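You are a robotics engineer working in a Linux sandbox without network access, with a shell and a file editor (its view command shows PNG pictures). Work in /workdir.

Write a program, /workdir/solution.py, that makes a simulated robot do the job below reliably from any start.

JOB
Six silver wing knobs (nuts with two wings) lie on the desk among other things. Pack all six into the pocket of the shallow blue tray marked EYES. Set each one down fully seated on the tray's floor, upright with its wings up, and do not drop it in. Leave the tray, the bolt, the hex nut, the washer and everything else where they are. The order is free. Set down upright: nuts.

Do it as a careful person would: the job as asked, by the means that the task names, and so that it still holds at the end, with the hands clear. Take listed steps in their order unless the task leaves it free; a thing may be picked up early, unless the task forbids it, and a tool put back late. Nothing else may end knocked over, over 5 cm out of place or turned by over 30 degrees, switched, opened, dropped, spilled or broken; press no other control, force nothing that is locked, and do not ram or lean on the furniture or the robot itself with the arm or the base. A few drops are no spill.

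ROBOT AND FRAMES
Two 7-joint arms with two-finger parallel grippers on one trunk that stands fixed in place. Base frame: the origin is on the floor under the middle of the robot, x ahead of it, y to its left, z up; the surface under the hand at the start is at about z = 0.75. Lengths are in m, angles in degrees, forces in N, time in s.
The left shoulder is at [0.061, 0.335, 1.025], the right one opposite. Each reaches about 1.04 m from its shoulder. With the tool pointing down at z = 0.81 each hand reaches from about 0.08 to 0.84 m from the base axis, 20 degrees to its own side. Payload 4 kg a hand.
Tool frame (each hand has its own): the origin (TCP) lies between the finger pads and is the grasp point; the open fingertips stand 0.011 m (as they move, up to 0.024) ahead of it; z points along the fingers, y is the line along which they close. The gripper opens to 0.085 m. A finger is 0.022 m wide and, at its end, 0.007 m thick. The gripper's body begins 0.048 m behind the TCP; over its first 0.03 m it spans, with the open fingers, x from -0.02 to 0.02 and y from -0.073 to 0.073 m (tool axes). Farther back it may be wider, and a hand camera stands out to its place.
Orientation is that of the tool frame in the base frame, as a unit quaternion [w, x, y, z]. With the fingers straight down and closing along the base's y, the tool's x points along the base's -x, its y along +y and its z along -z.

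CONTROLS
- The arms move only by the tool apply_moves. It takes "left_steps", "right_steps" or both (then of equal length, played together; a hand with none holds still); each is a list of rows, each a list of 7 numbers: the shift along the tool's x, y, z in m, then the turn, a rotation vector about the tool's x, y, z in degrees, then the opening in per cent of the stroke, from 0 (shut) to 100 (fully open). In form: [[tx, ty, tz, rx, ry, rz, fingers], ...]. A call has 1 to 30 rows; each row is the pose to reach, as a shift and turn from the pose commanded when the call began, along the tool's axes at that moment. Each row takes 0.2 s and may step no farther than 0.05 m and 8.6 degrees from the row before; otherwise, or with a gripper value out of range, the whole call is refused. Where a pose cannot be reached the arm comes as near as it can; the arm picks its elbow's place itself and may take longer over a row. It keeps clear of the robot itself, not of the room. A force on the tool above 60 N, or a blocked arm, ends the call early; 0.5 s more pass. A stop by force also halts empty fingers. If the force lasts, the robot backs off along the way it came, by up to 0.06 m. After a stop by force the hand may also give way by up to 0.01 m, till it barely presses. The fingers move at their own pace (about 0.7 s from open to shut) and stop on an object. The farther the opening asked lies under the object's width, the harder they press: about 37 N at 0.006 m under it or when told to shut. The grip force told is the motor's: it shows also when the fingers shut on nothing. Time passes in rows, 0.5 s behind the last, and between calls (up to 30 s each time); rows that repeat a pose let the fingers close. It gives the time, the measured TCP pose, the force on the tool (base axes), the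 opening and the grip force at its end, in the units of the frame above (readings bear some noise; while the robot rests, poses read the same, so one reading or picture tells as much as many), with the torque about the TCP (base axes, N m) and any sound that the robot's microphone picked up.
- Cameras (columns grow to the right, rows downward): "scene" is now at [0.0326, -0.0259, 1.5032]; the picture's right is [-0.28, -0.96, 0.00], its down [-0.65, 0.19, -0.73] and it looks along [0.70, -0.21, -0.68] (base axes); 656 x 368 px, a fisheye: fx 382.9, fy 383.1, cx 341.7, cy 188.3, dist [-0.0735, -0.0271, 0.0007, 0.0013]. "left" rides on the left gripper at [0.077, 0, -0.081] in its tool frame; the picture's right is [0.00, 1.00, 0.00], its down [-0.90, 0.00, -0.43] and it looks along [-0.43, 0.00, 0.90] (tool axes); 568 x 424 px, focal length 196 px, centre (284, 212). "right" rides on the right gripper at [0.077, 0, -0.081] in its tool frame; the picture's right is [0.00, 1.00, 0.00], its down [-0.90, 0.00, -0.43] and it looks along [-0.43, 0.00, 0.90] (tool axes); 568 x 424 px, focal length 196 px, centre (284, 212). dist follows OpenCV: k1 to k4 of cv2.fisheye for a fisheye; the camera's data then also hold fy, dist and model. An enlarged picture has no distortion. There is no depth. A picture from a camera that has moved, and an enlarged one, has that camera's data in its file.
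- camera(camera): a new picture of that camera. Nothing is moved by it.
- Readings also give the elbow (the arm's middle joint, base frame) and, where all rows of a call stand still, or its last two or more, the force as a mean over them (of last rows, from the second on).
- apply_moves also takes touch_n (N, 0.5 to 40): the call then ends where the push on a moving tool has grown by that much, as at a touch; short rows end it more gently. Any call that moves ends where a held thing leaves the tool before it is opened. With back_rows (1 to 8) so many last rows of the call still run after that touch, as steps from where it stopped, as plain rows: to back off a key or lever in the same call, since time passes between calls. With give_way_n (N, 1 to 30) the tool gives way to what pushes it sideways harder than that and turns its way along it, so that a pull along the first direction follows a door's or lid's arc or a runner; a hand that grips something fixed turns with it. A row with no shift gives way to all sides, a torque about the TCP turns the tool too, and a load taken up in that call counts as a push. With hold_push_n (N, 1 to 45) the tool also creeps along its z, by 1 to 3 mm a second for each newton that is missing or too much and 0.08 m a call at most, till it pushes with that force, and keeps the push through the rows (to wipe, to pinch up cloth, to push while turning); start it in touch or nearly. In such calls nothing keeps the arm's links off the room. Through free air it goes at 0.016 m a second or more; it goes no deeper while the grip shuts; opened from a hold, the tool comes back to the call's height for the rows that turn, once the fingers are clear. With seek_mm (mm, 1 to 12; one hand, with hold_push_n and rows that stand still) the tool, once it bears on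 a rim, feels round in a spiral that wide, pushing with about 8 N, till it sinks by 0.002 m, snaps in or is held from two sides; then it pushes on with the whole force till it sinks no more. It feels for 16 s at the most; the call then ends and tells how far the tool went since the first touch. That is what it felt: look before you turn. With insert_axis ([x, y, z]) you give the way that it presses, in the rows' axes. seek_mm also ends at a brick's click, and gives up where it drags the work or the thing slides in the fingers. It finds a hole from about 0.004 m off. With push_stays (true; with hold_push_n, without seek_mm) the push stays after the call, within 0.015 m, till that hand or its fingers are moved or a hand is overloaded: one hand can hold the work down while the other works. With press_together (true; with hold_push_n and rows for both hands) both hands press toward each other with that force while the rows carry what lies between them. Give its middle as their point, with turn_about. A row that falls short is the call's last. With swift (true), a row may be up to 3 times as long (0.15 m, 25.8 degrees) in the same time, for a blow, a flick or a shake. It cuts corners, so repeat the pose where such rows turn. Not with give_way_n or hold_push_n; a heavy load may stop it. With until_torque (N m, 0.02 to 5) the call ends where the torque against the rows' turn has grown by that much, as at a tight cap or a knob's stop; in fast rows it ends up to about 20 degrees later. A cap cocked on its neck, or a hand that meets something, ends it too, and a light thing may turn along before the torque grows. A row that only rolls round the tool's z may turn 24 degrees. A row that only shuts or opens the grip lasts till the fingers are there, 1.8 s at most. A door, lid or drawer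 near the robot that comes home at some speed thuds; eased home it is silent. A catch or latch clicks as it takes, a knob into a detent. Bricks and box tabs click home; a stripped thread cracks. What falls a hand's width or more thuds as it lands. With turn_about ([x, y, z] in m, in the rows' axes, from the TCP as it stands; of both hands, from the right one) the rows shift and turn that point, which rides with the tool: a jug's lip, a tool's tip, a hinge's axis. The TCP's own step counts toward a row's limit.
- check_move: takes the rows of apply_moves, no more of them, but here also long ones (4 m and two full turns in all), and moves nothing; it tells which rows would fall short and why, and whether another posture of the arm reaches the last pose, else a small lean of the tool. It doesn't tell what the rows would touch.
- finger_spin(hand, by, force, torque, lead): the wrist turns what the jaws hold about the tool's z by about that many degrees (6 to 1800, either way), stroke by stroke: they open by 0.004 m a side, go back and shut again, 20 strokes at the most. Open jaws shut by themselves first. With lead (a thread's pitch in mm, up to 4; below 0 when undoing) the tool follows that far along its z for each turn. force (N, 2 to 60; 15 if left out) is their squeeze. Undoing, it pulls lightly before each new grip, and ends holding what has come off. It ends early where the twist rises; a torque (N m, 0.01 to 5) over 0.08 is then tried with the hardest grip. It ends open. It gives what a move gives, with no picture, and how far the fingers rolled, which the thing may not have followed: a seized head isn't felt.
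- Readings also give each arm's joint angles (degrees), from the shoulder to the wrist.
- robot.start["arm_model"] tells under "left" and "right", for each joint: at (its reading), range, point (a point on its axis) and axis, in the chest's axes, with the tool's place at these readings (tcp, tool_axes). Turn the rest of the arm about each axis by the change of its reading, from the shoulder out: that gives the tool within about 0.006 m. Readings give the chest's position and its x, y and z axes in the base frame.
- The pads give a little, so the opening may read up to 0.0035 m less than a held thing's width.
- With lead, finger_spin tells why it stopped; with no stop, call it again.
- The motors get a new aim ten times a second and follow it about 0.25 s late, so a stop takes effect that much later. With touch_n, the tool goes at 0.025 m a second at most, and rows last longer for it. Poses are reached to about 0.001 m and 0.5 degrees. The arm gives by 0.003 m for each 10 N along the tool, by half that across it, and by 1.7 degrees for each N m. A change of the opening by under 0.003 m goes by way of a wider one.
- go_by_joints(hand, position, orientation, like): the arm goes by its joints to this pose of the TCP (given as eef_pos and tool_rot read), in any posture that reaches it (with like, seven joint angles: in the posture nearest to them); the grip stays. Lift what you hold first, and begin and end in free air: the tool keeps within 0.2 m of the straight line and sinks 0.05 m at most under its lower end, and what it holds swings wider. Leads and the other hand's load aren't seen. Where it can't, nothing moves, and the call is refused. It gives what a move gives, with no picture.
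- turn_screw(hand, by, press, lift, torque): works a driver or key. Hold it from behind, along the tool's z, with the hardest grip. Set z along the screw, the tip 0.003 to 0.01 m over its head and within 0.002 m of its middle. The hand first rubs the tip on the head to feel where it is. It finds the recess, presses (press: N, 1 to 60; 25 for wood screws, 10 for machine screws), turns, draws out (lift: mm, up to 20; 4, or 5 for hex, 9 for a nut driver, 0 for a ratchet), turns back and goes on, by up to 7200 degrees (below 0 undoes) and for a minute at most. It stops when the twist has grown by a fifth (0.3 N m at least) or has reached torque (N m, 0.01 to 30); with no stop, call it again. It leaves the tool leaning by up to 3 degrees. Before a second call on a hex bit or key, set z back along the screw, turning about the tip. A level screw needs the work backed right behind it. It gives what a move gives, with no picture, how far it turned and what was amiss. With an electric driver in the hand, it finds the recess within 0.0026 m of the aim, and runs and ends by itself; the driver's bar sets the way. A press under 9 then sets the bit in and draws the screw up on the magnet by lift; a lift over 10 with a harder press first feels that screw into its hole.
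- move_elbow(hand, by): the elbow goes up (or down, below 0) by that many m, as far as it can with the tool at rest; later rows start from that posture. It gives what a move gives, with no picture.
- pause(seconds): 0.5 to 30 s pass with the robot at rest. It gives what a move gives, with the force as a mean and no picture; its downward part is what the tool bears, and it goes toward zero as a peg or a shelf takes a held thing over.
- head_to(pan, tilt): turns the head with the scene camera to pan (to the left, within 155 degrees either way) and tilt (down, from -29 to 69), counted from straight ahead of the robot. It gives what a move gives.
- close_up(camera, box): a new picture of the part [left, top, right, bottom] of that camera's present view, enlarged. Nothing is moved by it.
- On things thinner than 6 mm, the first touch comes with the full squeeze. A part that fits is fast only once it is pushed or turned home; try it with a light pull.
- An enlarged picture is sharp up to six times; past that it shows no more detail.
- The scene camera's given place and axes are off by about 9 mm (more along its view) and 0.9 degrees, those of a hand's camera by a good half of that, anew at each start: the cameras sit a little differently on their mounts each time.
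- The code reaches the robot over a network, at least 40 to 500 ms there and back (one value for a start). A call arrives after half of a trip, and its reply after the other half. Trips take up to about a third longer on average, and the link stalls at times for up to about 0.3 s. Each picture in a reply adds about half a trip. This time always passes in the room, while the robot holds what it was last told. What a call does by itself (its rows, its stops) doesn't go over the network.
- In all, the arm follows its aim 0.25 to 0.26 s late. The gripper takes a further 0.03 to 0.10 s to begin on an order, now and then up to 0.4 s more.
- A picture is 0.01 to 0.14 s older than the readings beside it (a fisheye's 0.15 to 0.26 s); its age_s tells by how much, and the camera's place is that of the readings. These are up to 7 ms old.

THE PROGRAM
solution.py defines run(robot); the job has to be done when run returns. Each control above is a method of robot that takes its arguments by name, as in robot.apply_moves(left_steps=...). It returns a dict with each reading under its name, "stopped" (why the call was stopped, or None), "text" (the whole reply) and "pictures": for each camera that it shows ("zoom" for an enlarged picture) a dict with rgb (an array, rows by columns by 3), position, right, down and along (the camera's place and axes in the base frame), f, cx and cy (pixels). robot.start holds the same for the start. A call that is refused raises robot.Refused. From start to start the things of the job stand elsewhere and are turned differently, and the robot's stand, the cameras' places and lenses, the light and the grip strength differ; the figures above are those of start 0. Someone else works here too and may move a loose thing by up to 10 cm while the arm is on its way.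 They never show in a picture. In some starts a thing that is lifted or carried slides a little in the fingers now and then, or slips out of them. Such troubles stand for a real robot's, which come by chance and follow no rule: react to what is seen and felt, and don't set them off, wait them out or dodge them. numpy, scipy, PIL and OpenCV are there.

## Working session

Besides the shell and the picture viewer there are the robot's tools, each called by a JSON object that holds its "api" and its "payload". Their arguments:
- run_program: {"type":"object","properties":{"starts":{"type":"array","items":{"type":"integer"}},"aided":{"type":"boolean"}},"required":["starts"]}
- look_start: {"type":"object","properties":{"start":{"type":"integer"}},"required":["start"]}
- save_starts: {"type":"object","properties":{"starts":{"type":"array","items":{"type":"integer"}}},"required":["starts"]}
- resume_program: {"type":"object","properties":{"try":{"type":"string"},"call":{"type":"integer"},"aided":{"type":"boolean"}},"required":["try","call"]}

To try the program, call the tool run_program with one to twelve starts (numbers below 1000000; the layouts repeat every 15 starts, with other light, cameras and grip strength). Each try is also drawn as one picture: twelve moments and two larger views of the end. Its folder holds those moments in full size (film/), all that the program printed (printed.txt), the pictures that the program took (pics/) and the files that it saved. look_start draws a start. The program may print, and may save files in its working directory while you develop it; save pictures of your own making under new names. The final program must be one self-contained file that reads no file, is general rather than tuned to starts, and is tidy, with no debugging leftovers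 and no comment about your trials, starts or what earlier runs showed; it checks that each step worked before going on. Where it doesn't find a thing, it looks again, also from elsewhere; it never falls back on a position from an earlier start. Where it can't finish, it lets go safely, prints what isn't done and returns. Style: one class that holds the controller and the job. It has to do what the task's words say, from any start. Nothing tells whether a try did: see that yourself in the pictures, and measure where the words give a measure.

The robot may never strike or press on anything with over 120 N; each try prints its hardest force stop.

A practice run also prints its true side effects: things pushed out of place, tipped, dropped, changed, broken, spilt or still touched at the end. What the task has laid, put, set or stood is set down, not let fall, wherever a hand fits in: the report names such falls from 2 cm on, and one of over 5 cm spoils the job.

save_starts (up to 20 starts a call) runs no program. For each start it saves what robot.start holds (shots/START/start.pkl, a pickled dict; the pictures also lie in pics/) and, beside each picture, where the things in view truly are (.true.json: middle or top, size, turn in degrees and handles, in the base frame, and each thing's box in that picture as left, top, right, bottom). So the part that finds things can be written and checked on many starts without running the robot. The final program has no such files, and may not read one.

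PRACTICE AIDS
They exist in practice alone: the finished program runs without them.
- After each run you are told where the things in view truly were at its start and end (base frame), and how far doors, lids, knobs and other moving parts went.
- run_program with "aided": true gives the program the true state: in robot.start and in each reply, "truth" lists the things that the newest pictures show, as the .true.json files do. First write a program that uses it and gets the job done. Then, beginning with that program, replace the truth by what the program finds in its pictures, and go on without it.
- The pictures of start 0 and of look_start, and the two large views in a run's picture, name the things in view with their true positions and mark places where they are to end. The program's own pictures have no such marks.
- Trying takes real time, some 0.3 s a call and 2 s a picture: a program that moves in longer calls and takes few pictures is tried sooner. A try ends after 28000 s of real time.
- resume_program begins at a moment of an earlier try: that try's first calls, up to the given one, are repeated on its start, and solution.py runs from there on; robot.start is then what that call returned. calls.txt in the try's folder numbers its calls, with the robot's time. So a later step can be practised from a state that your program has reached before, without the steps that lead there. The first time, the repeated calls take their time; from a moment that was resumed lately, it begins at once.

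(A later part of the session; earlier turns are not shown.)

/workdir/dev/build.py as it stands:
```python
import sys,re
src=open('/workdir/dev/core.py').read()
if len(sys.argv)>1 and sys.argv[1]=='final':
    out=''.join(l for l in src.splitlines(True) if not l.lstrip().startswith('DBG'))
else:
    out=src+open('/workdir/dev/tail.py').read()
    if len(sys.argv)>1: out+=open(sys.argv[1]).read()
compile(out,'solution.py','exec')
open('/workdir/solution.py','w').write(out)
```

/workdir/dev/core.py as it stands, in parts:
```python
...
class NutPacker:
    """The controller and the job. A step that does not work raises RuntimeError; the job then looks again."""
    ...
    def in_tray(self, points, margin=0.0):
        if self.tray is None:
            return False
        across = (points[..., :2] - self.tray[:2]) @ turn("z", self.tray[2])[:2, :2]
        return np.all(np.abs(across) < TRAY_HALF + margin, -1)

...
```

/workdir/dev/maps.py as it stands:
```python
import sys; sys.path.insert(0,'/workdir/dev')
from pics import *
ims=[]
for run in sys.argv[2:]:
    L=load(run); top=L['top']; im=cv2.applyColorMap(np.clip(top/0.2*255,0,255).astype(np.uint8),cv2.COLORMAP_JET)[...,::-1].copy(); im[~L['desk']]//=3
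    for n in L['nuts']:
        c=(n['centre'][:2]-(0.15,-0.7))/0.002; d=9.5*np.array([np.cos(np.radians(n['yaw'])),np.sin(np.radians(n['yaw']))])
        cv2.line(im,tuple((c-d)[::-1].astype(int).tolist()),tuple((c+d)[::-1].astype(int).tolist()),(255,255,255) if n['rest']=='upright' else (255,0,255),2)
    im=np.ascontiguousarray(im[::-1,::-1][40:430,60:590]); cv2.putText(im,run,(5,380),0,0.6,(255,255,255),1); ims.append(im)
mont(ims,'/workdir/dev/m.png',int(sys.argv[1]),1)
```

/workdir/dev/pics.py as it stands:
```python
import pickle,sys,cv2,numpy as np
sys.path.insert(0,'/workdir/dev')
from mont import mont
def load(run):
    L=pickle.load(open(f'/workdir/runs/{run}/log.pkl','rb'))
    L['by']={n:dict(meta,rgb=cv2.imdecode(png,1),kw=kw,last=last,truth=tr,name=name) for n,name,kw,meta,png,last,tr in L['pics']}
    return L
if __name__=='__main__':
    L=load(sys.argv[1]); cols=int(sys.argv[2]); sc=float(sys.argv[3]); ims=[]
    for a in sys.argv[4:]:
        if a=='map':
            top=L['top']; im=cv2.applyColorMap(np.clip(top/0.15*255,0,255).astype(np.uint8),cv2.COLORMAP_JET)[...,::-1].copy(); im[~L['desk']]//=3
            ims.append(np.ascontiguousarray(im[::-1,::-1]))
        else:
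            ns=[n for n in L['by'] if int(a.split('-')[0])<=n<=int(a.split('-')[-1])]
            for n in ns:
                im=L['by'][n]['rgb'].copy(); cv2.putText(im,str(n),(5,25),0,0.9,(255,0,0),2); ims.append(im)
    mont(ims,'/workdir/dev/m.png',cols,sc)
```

{"api": "run_program", "payload": {"starts": [151,140,143,136]}}

```text
start 151: the program ran to its end; ended at 346 s after 200 calls; force stops 0; side effects: none; picture: runs/033_start151/film.png
truly, at the start (base frame, m): wing nut middle [0.37, 0.141, 0.76], turned 119.0 degrees; eye tray middle [0.559, -0.104, 0.766], turned 136.0 degrees; wing nut middle [0.6, 0.119, 0.76], turned 9.0 degrees; wing nut middle [0.408, 0.037, 0.76], turned 12.0 degrees; wing nut middle [0.481, -0.341, 0.76], turned -4.0 degrees; wing nut middle [0.379, -0.076, 0.76], turned -59.0 degrees; wing nut middle [0.403, -0.342, 0.76], turned -108.0 degrees; vision computer power button middle [0.513, -0.498, 0.977], slid to -0.0 (shut 0.0, open 0.002); washer middle [0.51, -0.31, 0.751], turned -90.0 degrees; pen pot middle [0.65, -0.3, 0.799], turned -90.0 degrees; vision computer middle [0.702, -0.46, 0.934], turned -90.0 degrees; bolt middle [0.48, 0.05, 0.759], turned -90.0 degrees; eraser middle [0.68, -0.17, 0.756], turned -90.0 degrees; nut middle [0.44, -0.075, 0.754], turned -90.0 degrees; brass screw eye middle [0.7, 0.04, 0.804], turned -90.0 degrees; brass screw eye middle [0.7, 0.1, 0.804], turned -90.0 degrees
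truly, at the end (base frame, m): wing nut middle [0.548, -0.063, 0.764], turned 46.0 degrees; eye tray middle [0.559, -0.104, 0.766], turned 136.0 degrees; wing nut middle [0.517, -0.094, 0.764], turned -134.0 degrees; wing nut middle [0.57, -0.146, 0.764], turned 46.0 degrees; wing nut middle [0.545, -0.119, 0.764], turned -134.0 degrees; wing nut middle [0.602, -0.114, 0.764], turned -135.0 degrees; wing nut middle [0.575, -0.088, 0.764], turned -134.0 degrees; vision computer power button middle [0.513, -0.498, 0.977], slid to -0.0 (shut 0.0, open 0.002); capture button middle [0.325, 0.58, 0.784], slid to -0.0 (shut 0.0, open 0.002); washer middle [0.51, -0.31, 0.751], turned -90.0 degrees; vision computer middle [0.702, -0.46, 0.934], turned -90.0 degrees; pen pot middle [0.65, -0.3, 0.799], turned -90.0 degrees; peg stand middle [0.544, 0.846, 0.792], turned -76.0 degrees
truly, parts that move: vision computer power button slides from 0 (shut) to 2 (open) mm: -0 at the start, -0 to -0 on the way, -0 at the end; capture button slides from 0 (shut) to 2 (open) mm: -0 at the start, -0 to -0 on the way, -0 at the end
All six wing nuts stand upright in the tray.

start 140: the program ran to its end; ended at 434 s after 230 calls; force stops 0; side effects: none; picture: runs/033_start140/film.png
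truly, at the start (base frame, m): wing nut middle [0.591, 0.084, 0.76], turned 5.0 degrees; eye tray middle [0.545, -0.175, 0.766], turned -172.0 degrees; wing nut middle [0.478, 0.021, 0.76], turned -177.0 degrees; wing nut middle [0.414, -0.01, 0.76], turned 62.0 degrees; wing nut middle [0.607, 0.003, 0.76], turned -29.0 degrees; wing nut middle [0.621, -0.339, 0.76], turned -53.0 degrees; wing nut middle [0.51, -0.291, 0.76], turned 21.0 degrees; bolt middle [0.53, 0.05, 0.759], turned -90.0 degrees; washer middle [0.56, -0.31, 0.751], turned -90.0 degrees; pen pot middle [0.7, -0.3, 0.799], turned -90.0 degrees; brass screw eye middle [0.75, 0.1, 0.804], turned -90.0 degrees; brass screw eye middle [0.75, 0.16, 0.804], turned -90.0 degrees; vision computer middle [0.752, -0.46, 0.934], turned -90.0 degrees; brass screw eye middle [0.75, 0.04, 0.804], turned -90.0 degrees; nut middle [0.49, -0.075, 0.754], turned -90.0 degrees; test block middle [0.75, 0.1, 0.772], turned -90.0 degrees
truly, at the end (base frame, m): wing nut middle [0.579, -0.148, 0.764], turned 98.0 degrees; eye tray middle [0.545, -0.175, 0.766], turned -172.0 degrees; wing nut middle [0.512, -0.2, 0.764], turned 98.0 degrees; wing nut middle [0.585, -0.191, 0.764], turned 98.0 degrees; wing nut middle [0.505, -0.157, 0.764], turned -82.0 degrees; wing nut middle [0.55, -0.197, 0.764], turned 110.0 degrees; wing nut middle [0.543, -0.156, 0.764], turned 99.0 degrees; capture button middle [0.375, 0.58, 0.784], slid to -0.0 (shut 0.0, open 0.002); vision computer middle [0.752, -0.46, 0.934], turned -90.0 degrees; pen pot middle [0.7, -0.3, 0.799], turned -90.0 degrees
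truly, parts that move: capture button slides from 0 (shut) to 2 (open) mm: -0 at the start, -0 to -0 on the way, -0 at the end; vision computer power button slides from 0 (shut) to 2 (open) mm: -0 at the start, -0 to -0 on the way, -0 at the end
Looking again, as no grip and place suit a nut
Looking again, as no grip and place suit a nut
All six wing nuts stand upright in the tray.

start 143: the program ran to its end; ended at 353 s after 220 calls; force stops 0; side effects: none; picture: runs/033_start143/film.png
truly, at the start (base frame, m): wing nut middle [0.649, 0.16, 0.76], turned 78.0 degrees; eye tray middle [0.581, -0.051, 0.766], turned 103.0 degrees; wing nut middle [0.397, 0.098, 0.76], turned 112.0 degrees; wing nut middle [0.55, 0.185, 0.76], turned 107.0 degrees; wing nut middle [0.476, 0.013, 0.76], turned -157.0 degrees; wing nut middle [0.567, -0.217, 0.76], turned 12.0 degrees; wing nut middle [0.609, -0.265, 0.76], turned 131.0 degrees; vision computer power button middle [0.563, -0.448, 0.977], slid to -0.0 (shut 0.0, open 0.002); bolt middle [0.53, 0.1, 0.759], turned -90.0 degrees; washer middle [0.56, -0.26, 0.751], turned -90.0 degrees; brass screw eye middle [0.75, 0.21, 0.804], turned -90.0 degrees; pen pot middle [0.7, -0.25, 0.799], turned -90.0 degrees; vision computer middle [0.752, -0.41, 0.934], turned -90.0 degrees; brass screw eye middle [0.75, 0.15, 0.804], turned -90.0 degrees; nut middle [0.49, -0.025, 0.754], turned -90.0 degrees; brass screw eye middle [0.75, 0.09, 0.804], turned -90.0 degrees
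truly, at the end (base frame, m): wing nut middle [0.569, -0.092, 0.764], turned 13.0 degrees; eye tray middle [0.581, -0.051, 0.766], turned 103.0 degrees; wing nut middle [0.596, -0.014, 0.764], turned 14.0 degrees; wing nut middle [0.608, -0.083, 0.764], turned -166.0 degrees; wing nut middle [0.552, -0.023, 0.764], turned -166.0 degrees; wing nut middle [0.56, -0.06, 0.764], turned 14.0 degrees; wing nut middle [0.602, -0.05, 0.764], turned -179.0 degrees; capture button middle [0.375, 0.63, 0.784], slid to -0.0 (shut 0.0, open 0.002); washer middle [0.56, -0.26, 0.751], turned -90.0 degrees; vision computer middle [0.752, -0.41, 0.934], turned -90.0 degrees; pen pot middle [0.7, -0.25, 0.799], turned -90.0 degrees
truly, parts that move: vision computer power button slides from 0 (shut) to 2 (open) mm: -0 at the start, -0 to -0 on the way, -0 at the end; capture button slides from 0 (shut) to 2 (open) mm: -0 at the start, -0 to -0 on the way, -0 at the end
Looking again, as the fingers did not close on the nut as they should
All six wing nuts stand upright in the tray.

start 136: the program ran to its end; ended at 302 s after 200 calls; force stops 0; side effects: none; picture: runs/033_start136/film.png
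truly, at the start (base frame, m): wing nut middle [0.37, 0.141, 0.76], turned 119.0 degrees; eye tray middle [0.559, -0.104, 0.766], turned 136.0 degrees; wing nut middle [0.6, 0.119, 0.76], turned 9.0 degrees; wing nut middle [0.408, 0.037, 0.76], turned 12.0 degrees; wing nut middle [0.481, -0.341, 0.76], turned -4.0 degrees; wing nut middle [0.379, -0.076, 0.76], turned -59.0 degrees; wing nut middle [0.403, -0.342, 0.76], turned -108.0 degrees; vision computer power button middle [0.513, -0.498, 0.977], slid to -0.0 (shut 0.0, open 0.002); washer middle [0.51, -0.31, 0.751], turned -90.0 degrees; bolt middle [0.48, 0.05, 0.759], turned -90.0 degrees; pen pot middle [0.65, -0.3, 0.799], turned -90.0 degrees; vision computer middle [0.702, -0.46, 0.934], turned -90.0 degrees; nut middle [0.44, -0.075, 0.754], turned -90.0 degrees; brass screw eye middle [0.7, 0.1, 0.804], turned -90.0 degrees; brass screw eye middle [0.7, 0.04, 0.804], turned -90.0 degrees; brass screw eye middle [0.7, 0.16, 0.804], turned -90.0 degrees
truly, at the end (base frame, m): wing nut middle [0.601, -0.113, 0.764], turned 45.0 degrees; eye tray middle [0.559, -0.104, 0.766], turned 136.0 degrees; wing nut middle [0.517, -0.094, 0.764], turned -134.0 degrees; wing nut middle [0.57, -0.145, 0.764], turned 46.0 degrees; wing nut middle [0.543, -0.121, 0.764], turned -135.0 degrees; wing nut middle [0.548, -0.063, 0.764], turned -135.0 degrees; wing nut middle [0.575, -0.089, 0.764], turned -135.0 degrees; vision computer power button middle [0.513, -0.498, 0.977], slid to -0.0 (shut 0.0, open 0.002); capture button middle [0.325, 0.58, 0.784], slid to -0.0 (shut 0.0, open 0.002); washer middle [0.51, -0.31, 0.751], turned -90.0 degrees; vision computer middle [0.702, -0.46, 0.934], turned -90.0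 degrees; pen pot middle [0.65, -0.3, 0.799], turned -90.0 degrees; peg stand middle [0.544, 0.846, 0.792], turned -76.0 degrees
truly, parts that move: vision computer power button slides from 0 (shut) to 2 (open) mm: -0 at the start, -0 to -0 on the way, -0 at the end; capture button slides from 0 (shut) to 2 (open) mm: -0 at the start, -0 to -0 on the way, -0 at the end
Looking again, as the fingers did not close on the nut as they should
All six wing nuts stand upright in the tray.
```

```bash
cd /workdir/dev; grep -h " plan \|TROUBLE" ../runs/033_start140/dbg.txt | cut -c1-200 | head -24; cat > res151.py <<'E'

def _parked(self):
    self.yaws = {"left": 90, "right": 270}
NutPacker.clear_the_view = _parked
NutPacker.is_packed = lambda self, nut: self.in_tray(nut["centre"]) and nut["rest"] == "upright"
E
python build.py res151.py; tail -2 ../runs/031_start151/calls.txt
```

```text
  plan [ 0.6244 -0.3421  0.7596] 125 upright NONE
  plan [ 0.6244 -0.3421  0.7596] 125 upright NONE
TROUBLE no grip and place suit a nut
  plan [ 0.6231 -0.3405  0.7596] 129 upright NONE
  plan [ 0.6231 -0.3405  0.7596] 129 upright NONE
TROUBLE no grip and place suit a nut
  plan [ 0.5121 -0.2871  0.7596] 21 upright right width 0.016 twist 0 [  0.512  -0.287   0.775 183.738   0.   ] skew -17 open 0.028 -> [  0.544  -0.156   0.779 261.179   0.   ] toll 0.0 pick 0.27 plac
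  plan [ 0.5108 -0.2916  0.7596] 20 upright right width 0.016 twist 0 [  0.511  -0.292   0.775 200.12    0.   ] skew 0 open 0.028 -> [  0.544  -0.156   0.779 278.179   0.   ] toll 0.0 pick 0.02 place 
  plan [ 0.5108 -0.2916  0.7596] 20 upright right width 0.016 twist 0 [  0.511  -0.292   0.775 200.12    0.   ] skew 0 open 0.028 -> [  0.544  -0.156   0.779 278.179   0.   ] toll 0.0 pick 0.00 place 
  plan [ 0.5108 -0.2916  0.7596] 20 upright right width 0.016 twist 0 [  0.544  -0.156   0.779 278.179   0.   ] skew 0 open 0.028 -> [  0.544  -0.156   0.779 278.179   0.   ] toll 0.0 pick 0.00 place 
  plan [ 0.416  -0.0083  0.7596] 62 upright right width 0.016 twist 0 [  0.416  -0.008   0.775 241.994   0.   ] skew 0 open 0.028 -> [  0.585  -0.19    0.779 278.179   0.   ] toll 0.0 pick 0.11 place 
  plan [ 0.4149 -0.0099  0.7596] 62 upright right width 0.016 twist 0 [  0.415  -0.01    0.775 242.063   0.   ] skew 0 open 0.028 -> [  0.585  -0.19    0.779 278.179   0.   ] toll 0.0 pick 0.00 place 
  plan [ 0.4149 -0.0099  0.7596] 62 upright right width 0.016 twist 0 [  0.415  -0.01    0.775 242.063   0.   ] skew 0 open 0.028 -> [  0.585  -0.19    0.779 278.179   0.   ] toll 0.0 pick 0.00 place 
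  plan [ 0.4149 -0.0099  0.7596] 62 upright right width 0.016 twist 0 [  0.585  -0.19    0.779 278.179   0.   ] skew 0 open 0.028 -> [  0.585  -0.19    0.779 278.179   0.   ] toll 0.0 pick 0.00 place 
  plan [0.6098 0.0036 0.7596] 151 upright right width 0.016 twist 0 [  0.61    0.004   0.775 331.466   0.   ] skew 0 open 0.028 -> [  0.506  -0.157   0.779 278.179   0.   ] toll 0.0 pick 0.13 place 0.
  plan [0.6067 0.0035 0.7596] 152 upright right width 0.016 twist 0 [  0.607   0.003   0.775 331.615   0.   ] skew 0 open 0.028 -> [  0.506  -0.157   0.779 278.179   0.   ] toll 0.0 pick 0.00 place 0.
  plan [0.6067 0.0035 0.7596] 152 upright right width 0.016 twist 0 [  0.607   0.003   0.775 331.615   0.   ] skew 0 open 0.028 -> [  0.506  -0.157   0.779 278.179   0.   ] toll 0.0 pick 0.00 place 0.
  plan [0.6067 0.0035 0.7596] 152 upright right width 0.016 twist 0 [  0.506  -0.157   0.779 278.179   0.   ] skew 0 open 0.028 -> [  0.506  -0.157   0.779 278.179   0.   ] toll 0.0 pick 0.00 place 0.
  plan [0.48   0.022  0.7596] 3 upright right width 0.016 twist 0 [  0.48    0.022   0.775 363.041   0.   ] skew 0 open 0.028 -> [  0.512  -0.201   0.779 278.068   0.   ] toll 0.0 pick 0.12 place 0.48
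  plan [0.4777 0.021  0.7596] 3 upright right width 0.016 twist 0 [  0.478   0.021   0.775 362.663   0.   ] skew 0 open 0.028 -> [  0.512  -0.201   0.779 278.068   0.   ] toll 0.0 pick 0.00 place 0.48
  plan [0.4777 0.021  0.7596] 3 upright right width 0.016 twist 0 [  0.478   0.021   0.775 362.663   0.   ] skew 0 open 0.028 -> [  0.512  -0.201   0.779 278.068   0.   ] toll 0.0 pick 0.00 place 0.48
  plan [0.4777 0.021  0.7596] 3 upright right width 0.016 twist 0 [  0.512  -0.201   0.779 278.068   0.   ] skew 0 open 0.028 -> [  0.512  -0.201   0.779 278.068   0.   ] toll 0.0 pick 0.00 place 0.16
  plan [0.5933 0.0851 0.7596] 4 upright right width 0.016 twist 0 [  0.592   0.085   0.777 183.68   10.   ] skew 0 open 0.028 -> [  0.579  -0.148   0.781 278.068  10.   ] toll 0.0 pick 0.16 place 0.51
  plan [0.5919 0.0831 0.7596] 5 upright right width 0.016 twist 0 [  0.59    0.083   0.777 184.796  10.   ] skew 0 open 0.028 -> [  0.579  -0.148   0.781 278.068  10.   ] toll 0.0 pick 0.03 place 0.51
220 444.7 s close_up
221 450.4 s apply_moves
```

{"api": "resume_program", "payload": {"try": "runs/031_start151", "call": 221}}

```text
start 151: the program ran to its end; ended at 588 s after 106 calls; force stops 0; side effects: none; picture: runs/034_start151/film.png
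truly, at the start (base frame, m): wing nut middle [0.37, 0.141, 0.76], turned 119.0 degrees; eye tray middle [0.559, -0.104, 0.766], turned 136.0 degrees; wing nut middle [0.6, 0.119, 0.76], turned 9.0 degrees; wing nut middle [0.408, 0.037, 0.76], turned 12.0 degrees; wing nut middle [0.481, -0.341, 0.76], turned -4.0 degrees; wing nut middle [0.379, -0.076, 0.76], turned -59.0 degrees; wing nut middle [0.403, -0.342, 0.76], turned -108.0 degrees; vision computer power button middle [0.513, -0.498, 0.977], slid to -0.0 (shut 0.0, open 0.002); washer middle [0.51, -0.31, 0.751], turned -90.0 degrees; pen pot middle [0.65, -0.3, 0.799], turned -90.0 degrees; vision computer middle [0.702, -0.46, 0.934], turned -90.0 degrees; bolt middle [0.48, 0.05, 0.759], turned -90.0 degrees; eraser middle [0.68, -0.17, 0.756], turned -90.0 degrees; nut middle [0.44, -0.075, 0.754], turned -90.0 degrees; brass screw eye middle [0.7, 0.04, 0.804], turned -90.0 degrees; brass screw eye middle [0.7, 0.1, 0.804], turned -90.0 degrees
truly, at the end (base frame, m): wing nut middle [0.547, -0.064, 0.764], turned 46.0 degrees; eye tray middle [0.559, -0.104, 0.766], turned 136.0 degrees; wing nut middle [0.57, -0.147, 0.764], turned -134.0 degrees; wing nut middle [0.601, -0.114, 0.764], turned 46.0 degrees; wing nut middle [0.519, -0.095, 0.764], turned -135.0 degrees; wing nut middle [0.544, -0.121, 0.764], turned 47.0 degrees; wing nut middle [0.576, -0.087, 0.764], turned -134.0 degrees; vision computer power button middle [0.513, -0.498, 0.977], slid to -0.0 (shut 0.0, open 0.002); capture button middle [0.325, 0.58, 0.784], slid to -0.0 (shut 0.0, open 0.002); washer middle [0.51, -0.31, 0.751], turned -90.0 degrees; vision computer middle [0.702, -0.46, 0.934], turned -90.0 degrees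; pen pot middle [0.65, -0.3, 0.799], turned -90.0 degrees; peg stand middle [0.544, 0.846, 0.792], turned -76.0 degrees
truly, parts that move: vision computer power button slides from 0 (shut) to 2 (open) mm: -0 at the start, -0 to -0 on the way, -0 at the end; capture button slides from 0 (shut) to 2 (open) mm: -0 at the start, -0 to -0 on the way, -0 at the end
All six wing nuts stand upright in the tray.
```

```bash
cd /workdir/dev; cp final_v4.py ../solution.py; grep -h " plan \|TROUBLE\|set down" ../runs/034_start151/dbg.txt | cut -c1-215; echo; grep -h " plan \[ 0.62" ../runs/033_start140/dbg.txt | tail -3 | cut -c1-215; python maps.py 2 033_start140 034_start151
```

```text
  plan [ 0.5791 -0.3305  0.7596] 15 upright NONE
  plan [ 0.5791 -0.3305  0.7596] 15 upright right width 0.0027 twist -45 [  0.555  -0.316   0.779 329.802 -38.   ] skew 0 open 0.042 -> [  0.366  -0.176   0.779 300.    -38.   ] toll 1.2 pick 2.69 place 0.44
  plan [ 0.5828 -0.3338  0.7596] 14 upright NONE
  plan [ 0.5828 -0.3338  0.7596] 14 upright right width 0.0027 twist -45 [  0.559  -0.32    0.779 329.321 -38.   ] skew 0 open 0.035 -> [  0.366  -0.176   0.779 300.    -38.   ] toll 1.2 pick 3.86 place 0.44
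  plan [ 0.5828 -0.3338  0.7596] 14 upright right width 0.0027 twist -45 [  0.559  -0.32    0.779 329.321 -38.   ] skew 0 open 0.035 -> [  0.366  -0.176   0.779 300.    -38.   ] toll 1.2 pick 0.00 place 0.44
  plan [ 0.5828 -0.3338  0.7596] 14 upright right width 0.0027 twist -45 [  0.366  -0.176   0.779 300.    -38.   ] skew 0 open 0.035 -> [  0.366  -0.176   0.779 300.    -38.   ] toll 1.2 pick 0.00 place 0.13
  set down 0.0009 True
  plan [ 0.3818 -0.2024  0.7596] 120 upright right width 0.016 twist 0 [  0.382  -0.202   0.775 299.834   0.   ] skew 0 open 0.028 -> [  0.519  -0.096   0.779 226.063   0.   ] toll 0.0 pick 0.08 place 0.55
  plan [ 0.3815 -0.2021  0.7596] 121 upright right width 0.016 twist 0 [  0.381  -0.202   0.775 300.523   0.   ] skew 0 open 0.028 -> [  0.519  -0.096   0.779 226.063   0.   ] toll 0.0 pick 0.08 place 0.55
  plan [ 0.3815 -0.2021  0.7596] 121 upright right width 0.016 twist 0 [  0.381  -0.202   0.775 300.523   0.   ] skew 0 open 0.028 -> [  0.519  -0.096   0.779 226.063   0.   ] toll 0.0 pick 0.00 place 0.55
  plan [ 0.3815 -0.2021  0.7596] 121 upright right width 0.016 twist 0 [  0.519  -0.096   0.779 226.063   0.   ] skew 0 open 0.028 -> [  0.519  -0.096   0.779 226.063   0.   ] toll 0.0 pick 0.00 place 0.23
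  set down 0.0003 True

  plan [ 0.621  -0.34    0.7596] 127 upright right width 0.0027 twist 0 [  0.604  -0.318   0.779 127.198  38.   ] skew 0 open 0.015 -> [  0.416   0.174   0.779 150.     38.   ] toll 1.2 pick 1.64 place 0.64
  plan [ 0.621  -0.34    0.7596] 127 upright right width 0.0027 twist 0 [  0.604  -0.318   0.779 127.198  38.   ] skew 0 open 0.015 -> [  0.416   0.174   0.779 150.     38.   ] toll 1.2 pick 0.00 place 0.64
  plan [ 0.621  -0.34    0.7596] 127 upright right width 0.0027 twist 0 [  0.416   0.174   0.779 150.     38.   ] skew 0 open 0.015 -> [  0.416   0.174   0.779 150.     38.   ] toll 1.2 pick 0.00 place 0.33
```

View /workdir/dev/m.png

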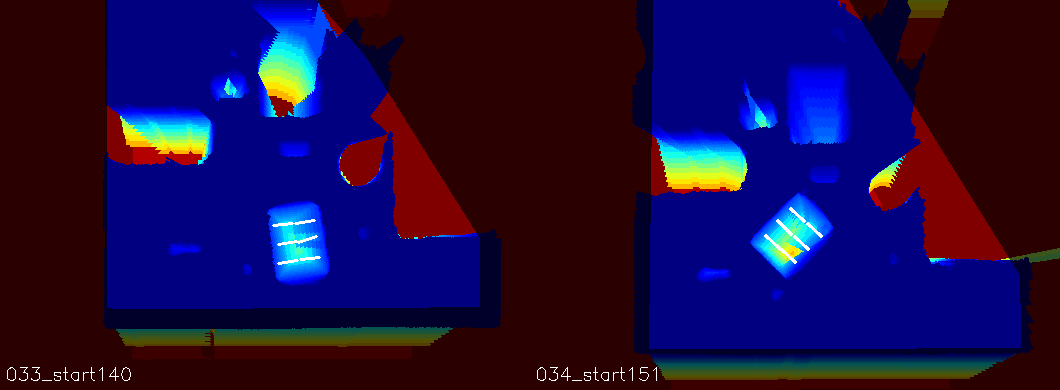

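```bash
cd /workdir/dev; cp core.py core_v5.py; python build.py final; cp ../solution.py final_v5.py; grep -n -i "dbg\|pickle\|open(\|truth" ../solution.py; awk 'length>120{print FNR": "length}' ../solution.py; diff final_v4.py final_v5.py | grep '^>' | cut -c1-130
```

```text
> SKEWS, TWISTS = (0, 17, -17), (25, -25, 45, -45)
>     """The ways to hold a nut.
> 
>     `skew` is the hand's yaw less the held nut's, `swing` a change of tilt that stands a lying nut up, and `twist`
>     how far the closing fingers turn the nut by a wing, which helps in corners where the hand fits only one way.
>     """
>         ways = [(hold, skew, tilt, 0, 0) for hold in skews for skew in skews[hold] for tilt in TILTS]
>         ways += [(hold, 0, tilt, 0, twist) for hold in skews if "wing" in hold for twist in TWISTS for tilt in TILTS]
>         ways = [(hold, skew, tilt, 0, 0) for hold in skews for skew in skews[hold] for tilt in TILTS[:7]]
>         ways += [("tips", -90, 52, -90, 0), ("tips", 90, -40, 90, 0)]
>     for hold, skew, tilt, swing, twist in ways:
>         cost += (twist != 0) + abs(twist) / 200
>         yaws = nut["yaw"] + twist + skew + np.arange(-720, 721, 180 if upright else 360)
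>         poses = np.array([(0, 0, 0, yaw, tilt) for yaw in yaws])
>         held = axes[0].T @ turn("z", twist) @ nut_axes(nut)
>         span = width + WING_SPAN * np.sin(np.radians(abs(twist)))
>             yield dict(poses=poses, skew=skew, tilt=tilt, swing=swing, twist=twist, width=width, opening=span + gap,
>         return self.pose(hand)[2] - goal[2], self.readings[hand + "_contact_force"][2] > 2
>     def contorted(self, hand):
>     def straighten(self, hand):
>                 self.straighten(hand)
>         if self.working and self.contorted(self.working):
>             self.straighten(self.working)
>         shape = hand_shape(grip["opening"], grip["load"] if grip["twist"] else None)
>         cost = self.costs(hand, grip["poses"], shape, 0.012, 0.06) + grip["cost"]
>         A nut that lies, a packed one that is in the way, and a twisted one, which sits only roughly where it should
>         in the fingers, can only go to the desk.
>             suited = [pick for pick in picks if floor == DESK_Z or not pick[2]["twist"]]
>             for cost, hand, grip in sorted(suited, key=lambda pick: pick[0])[:24]:
```

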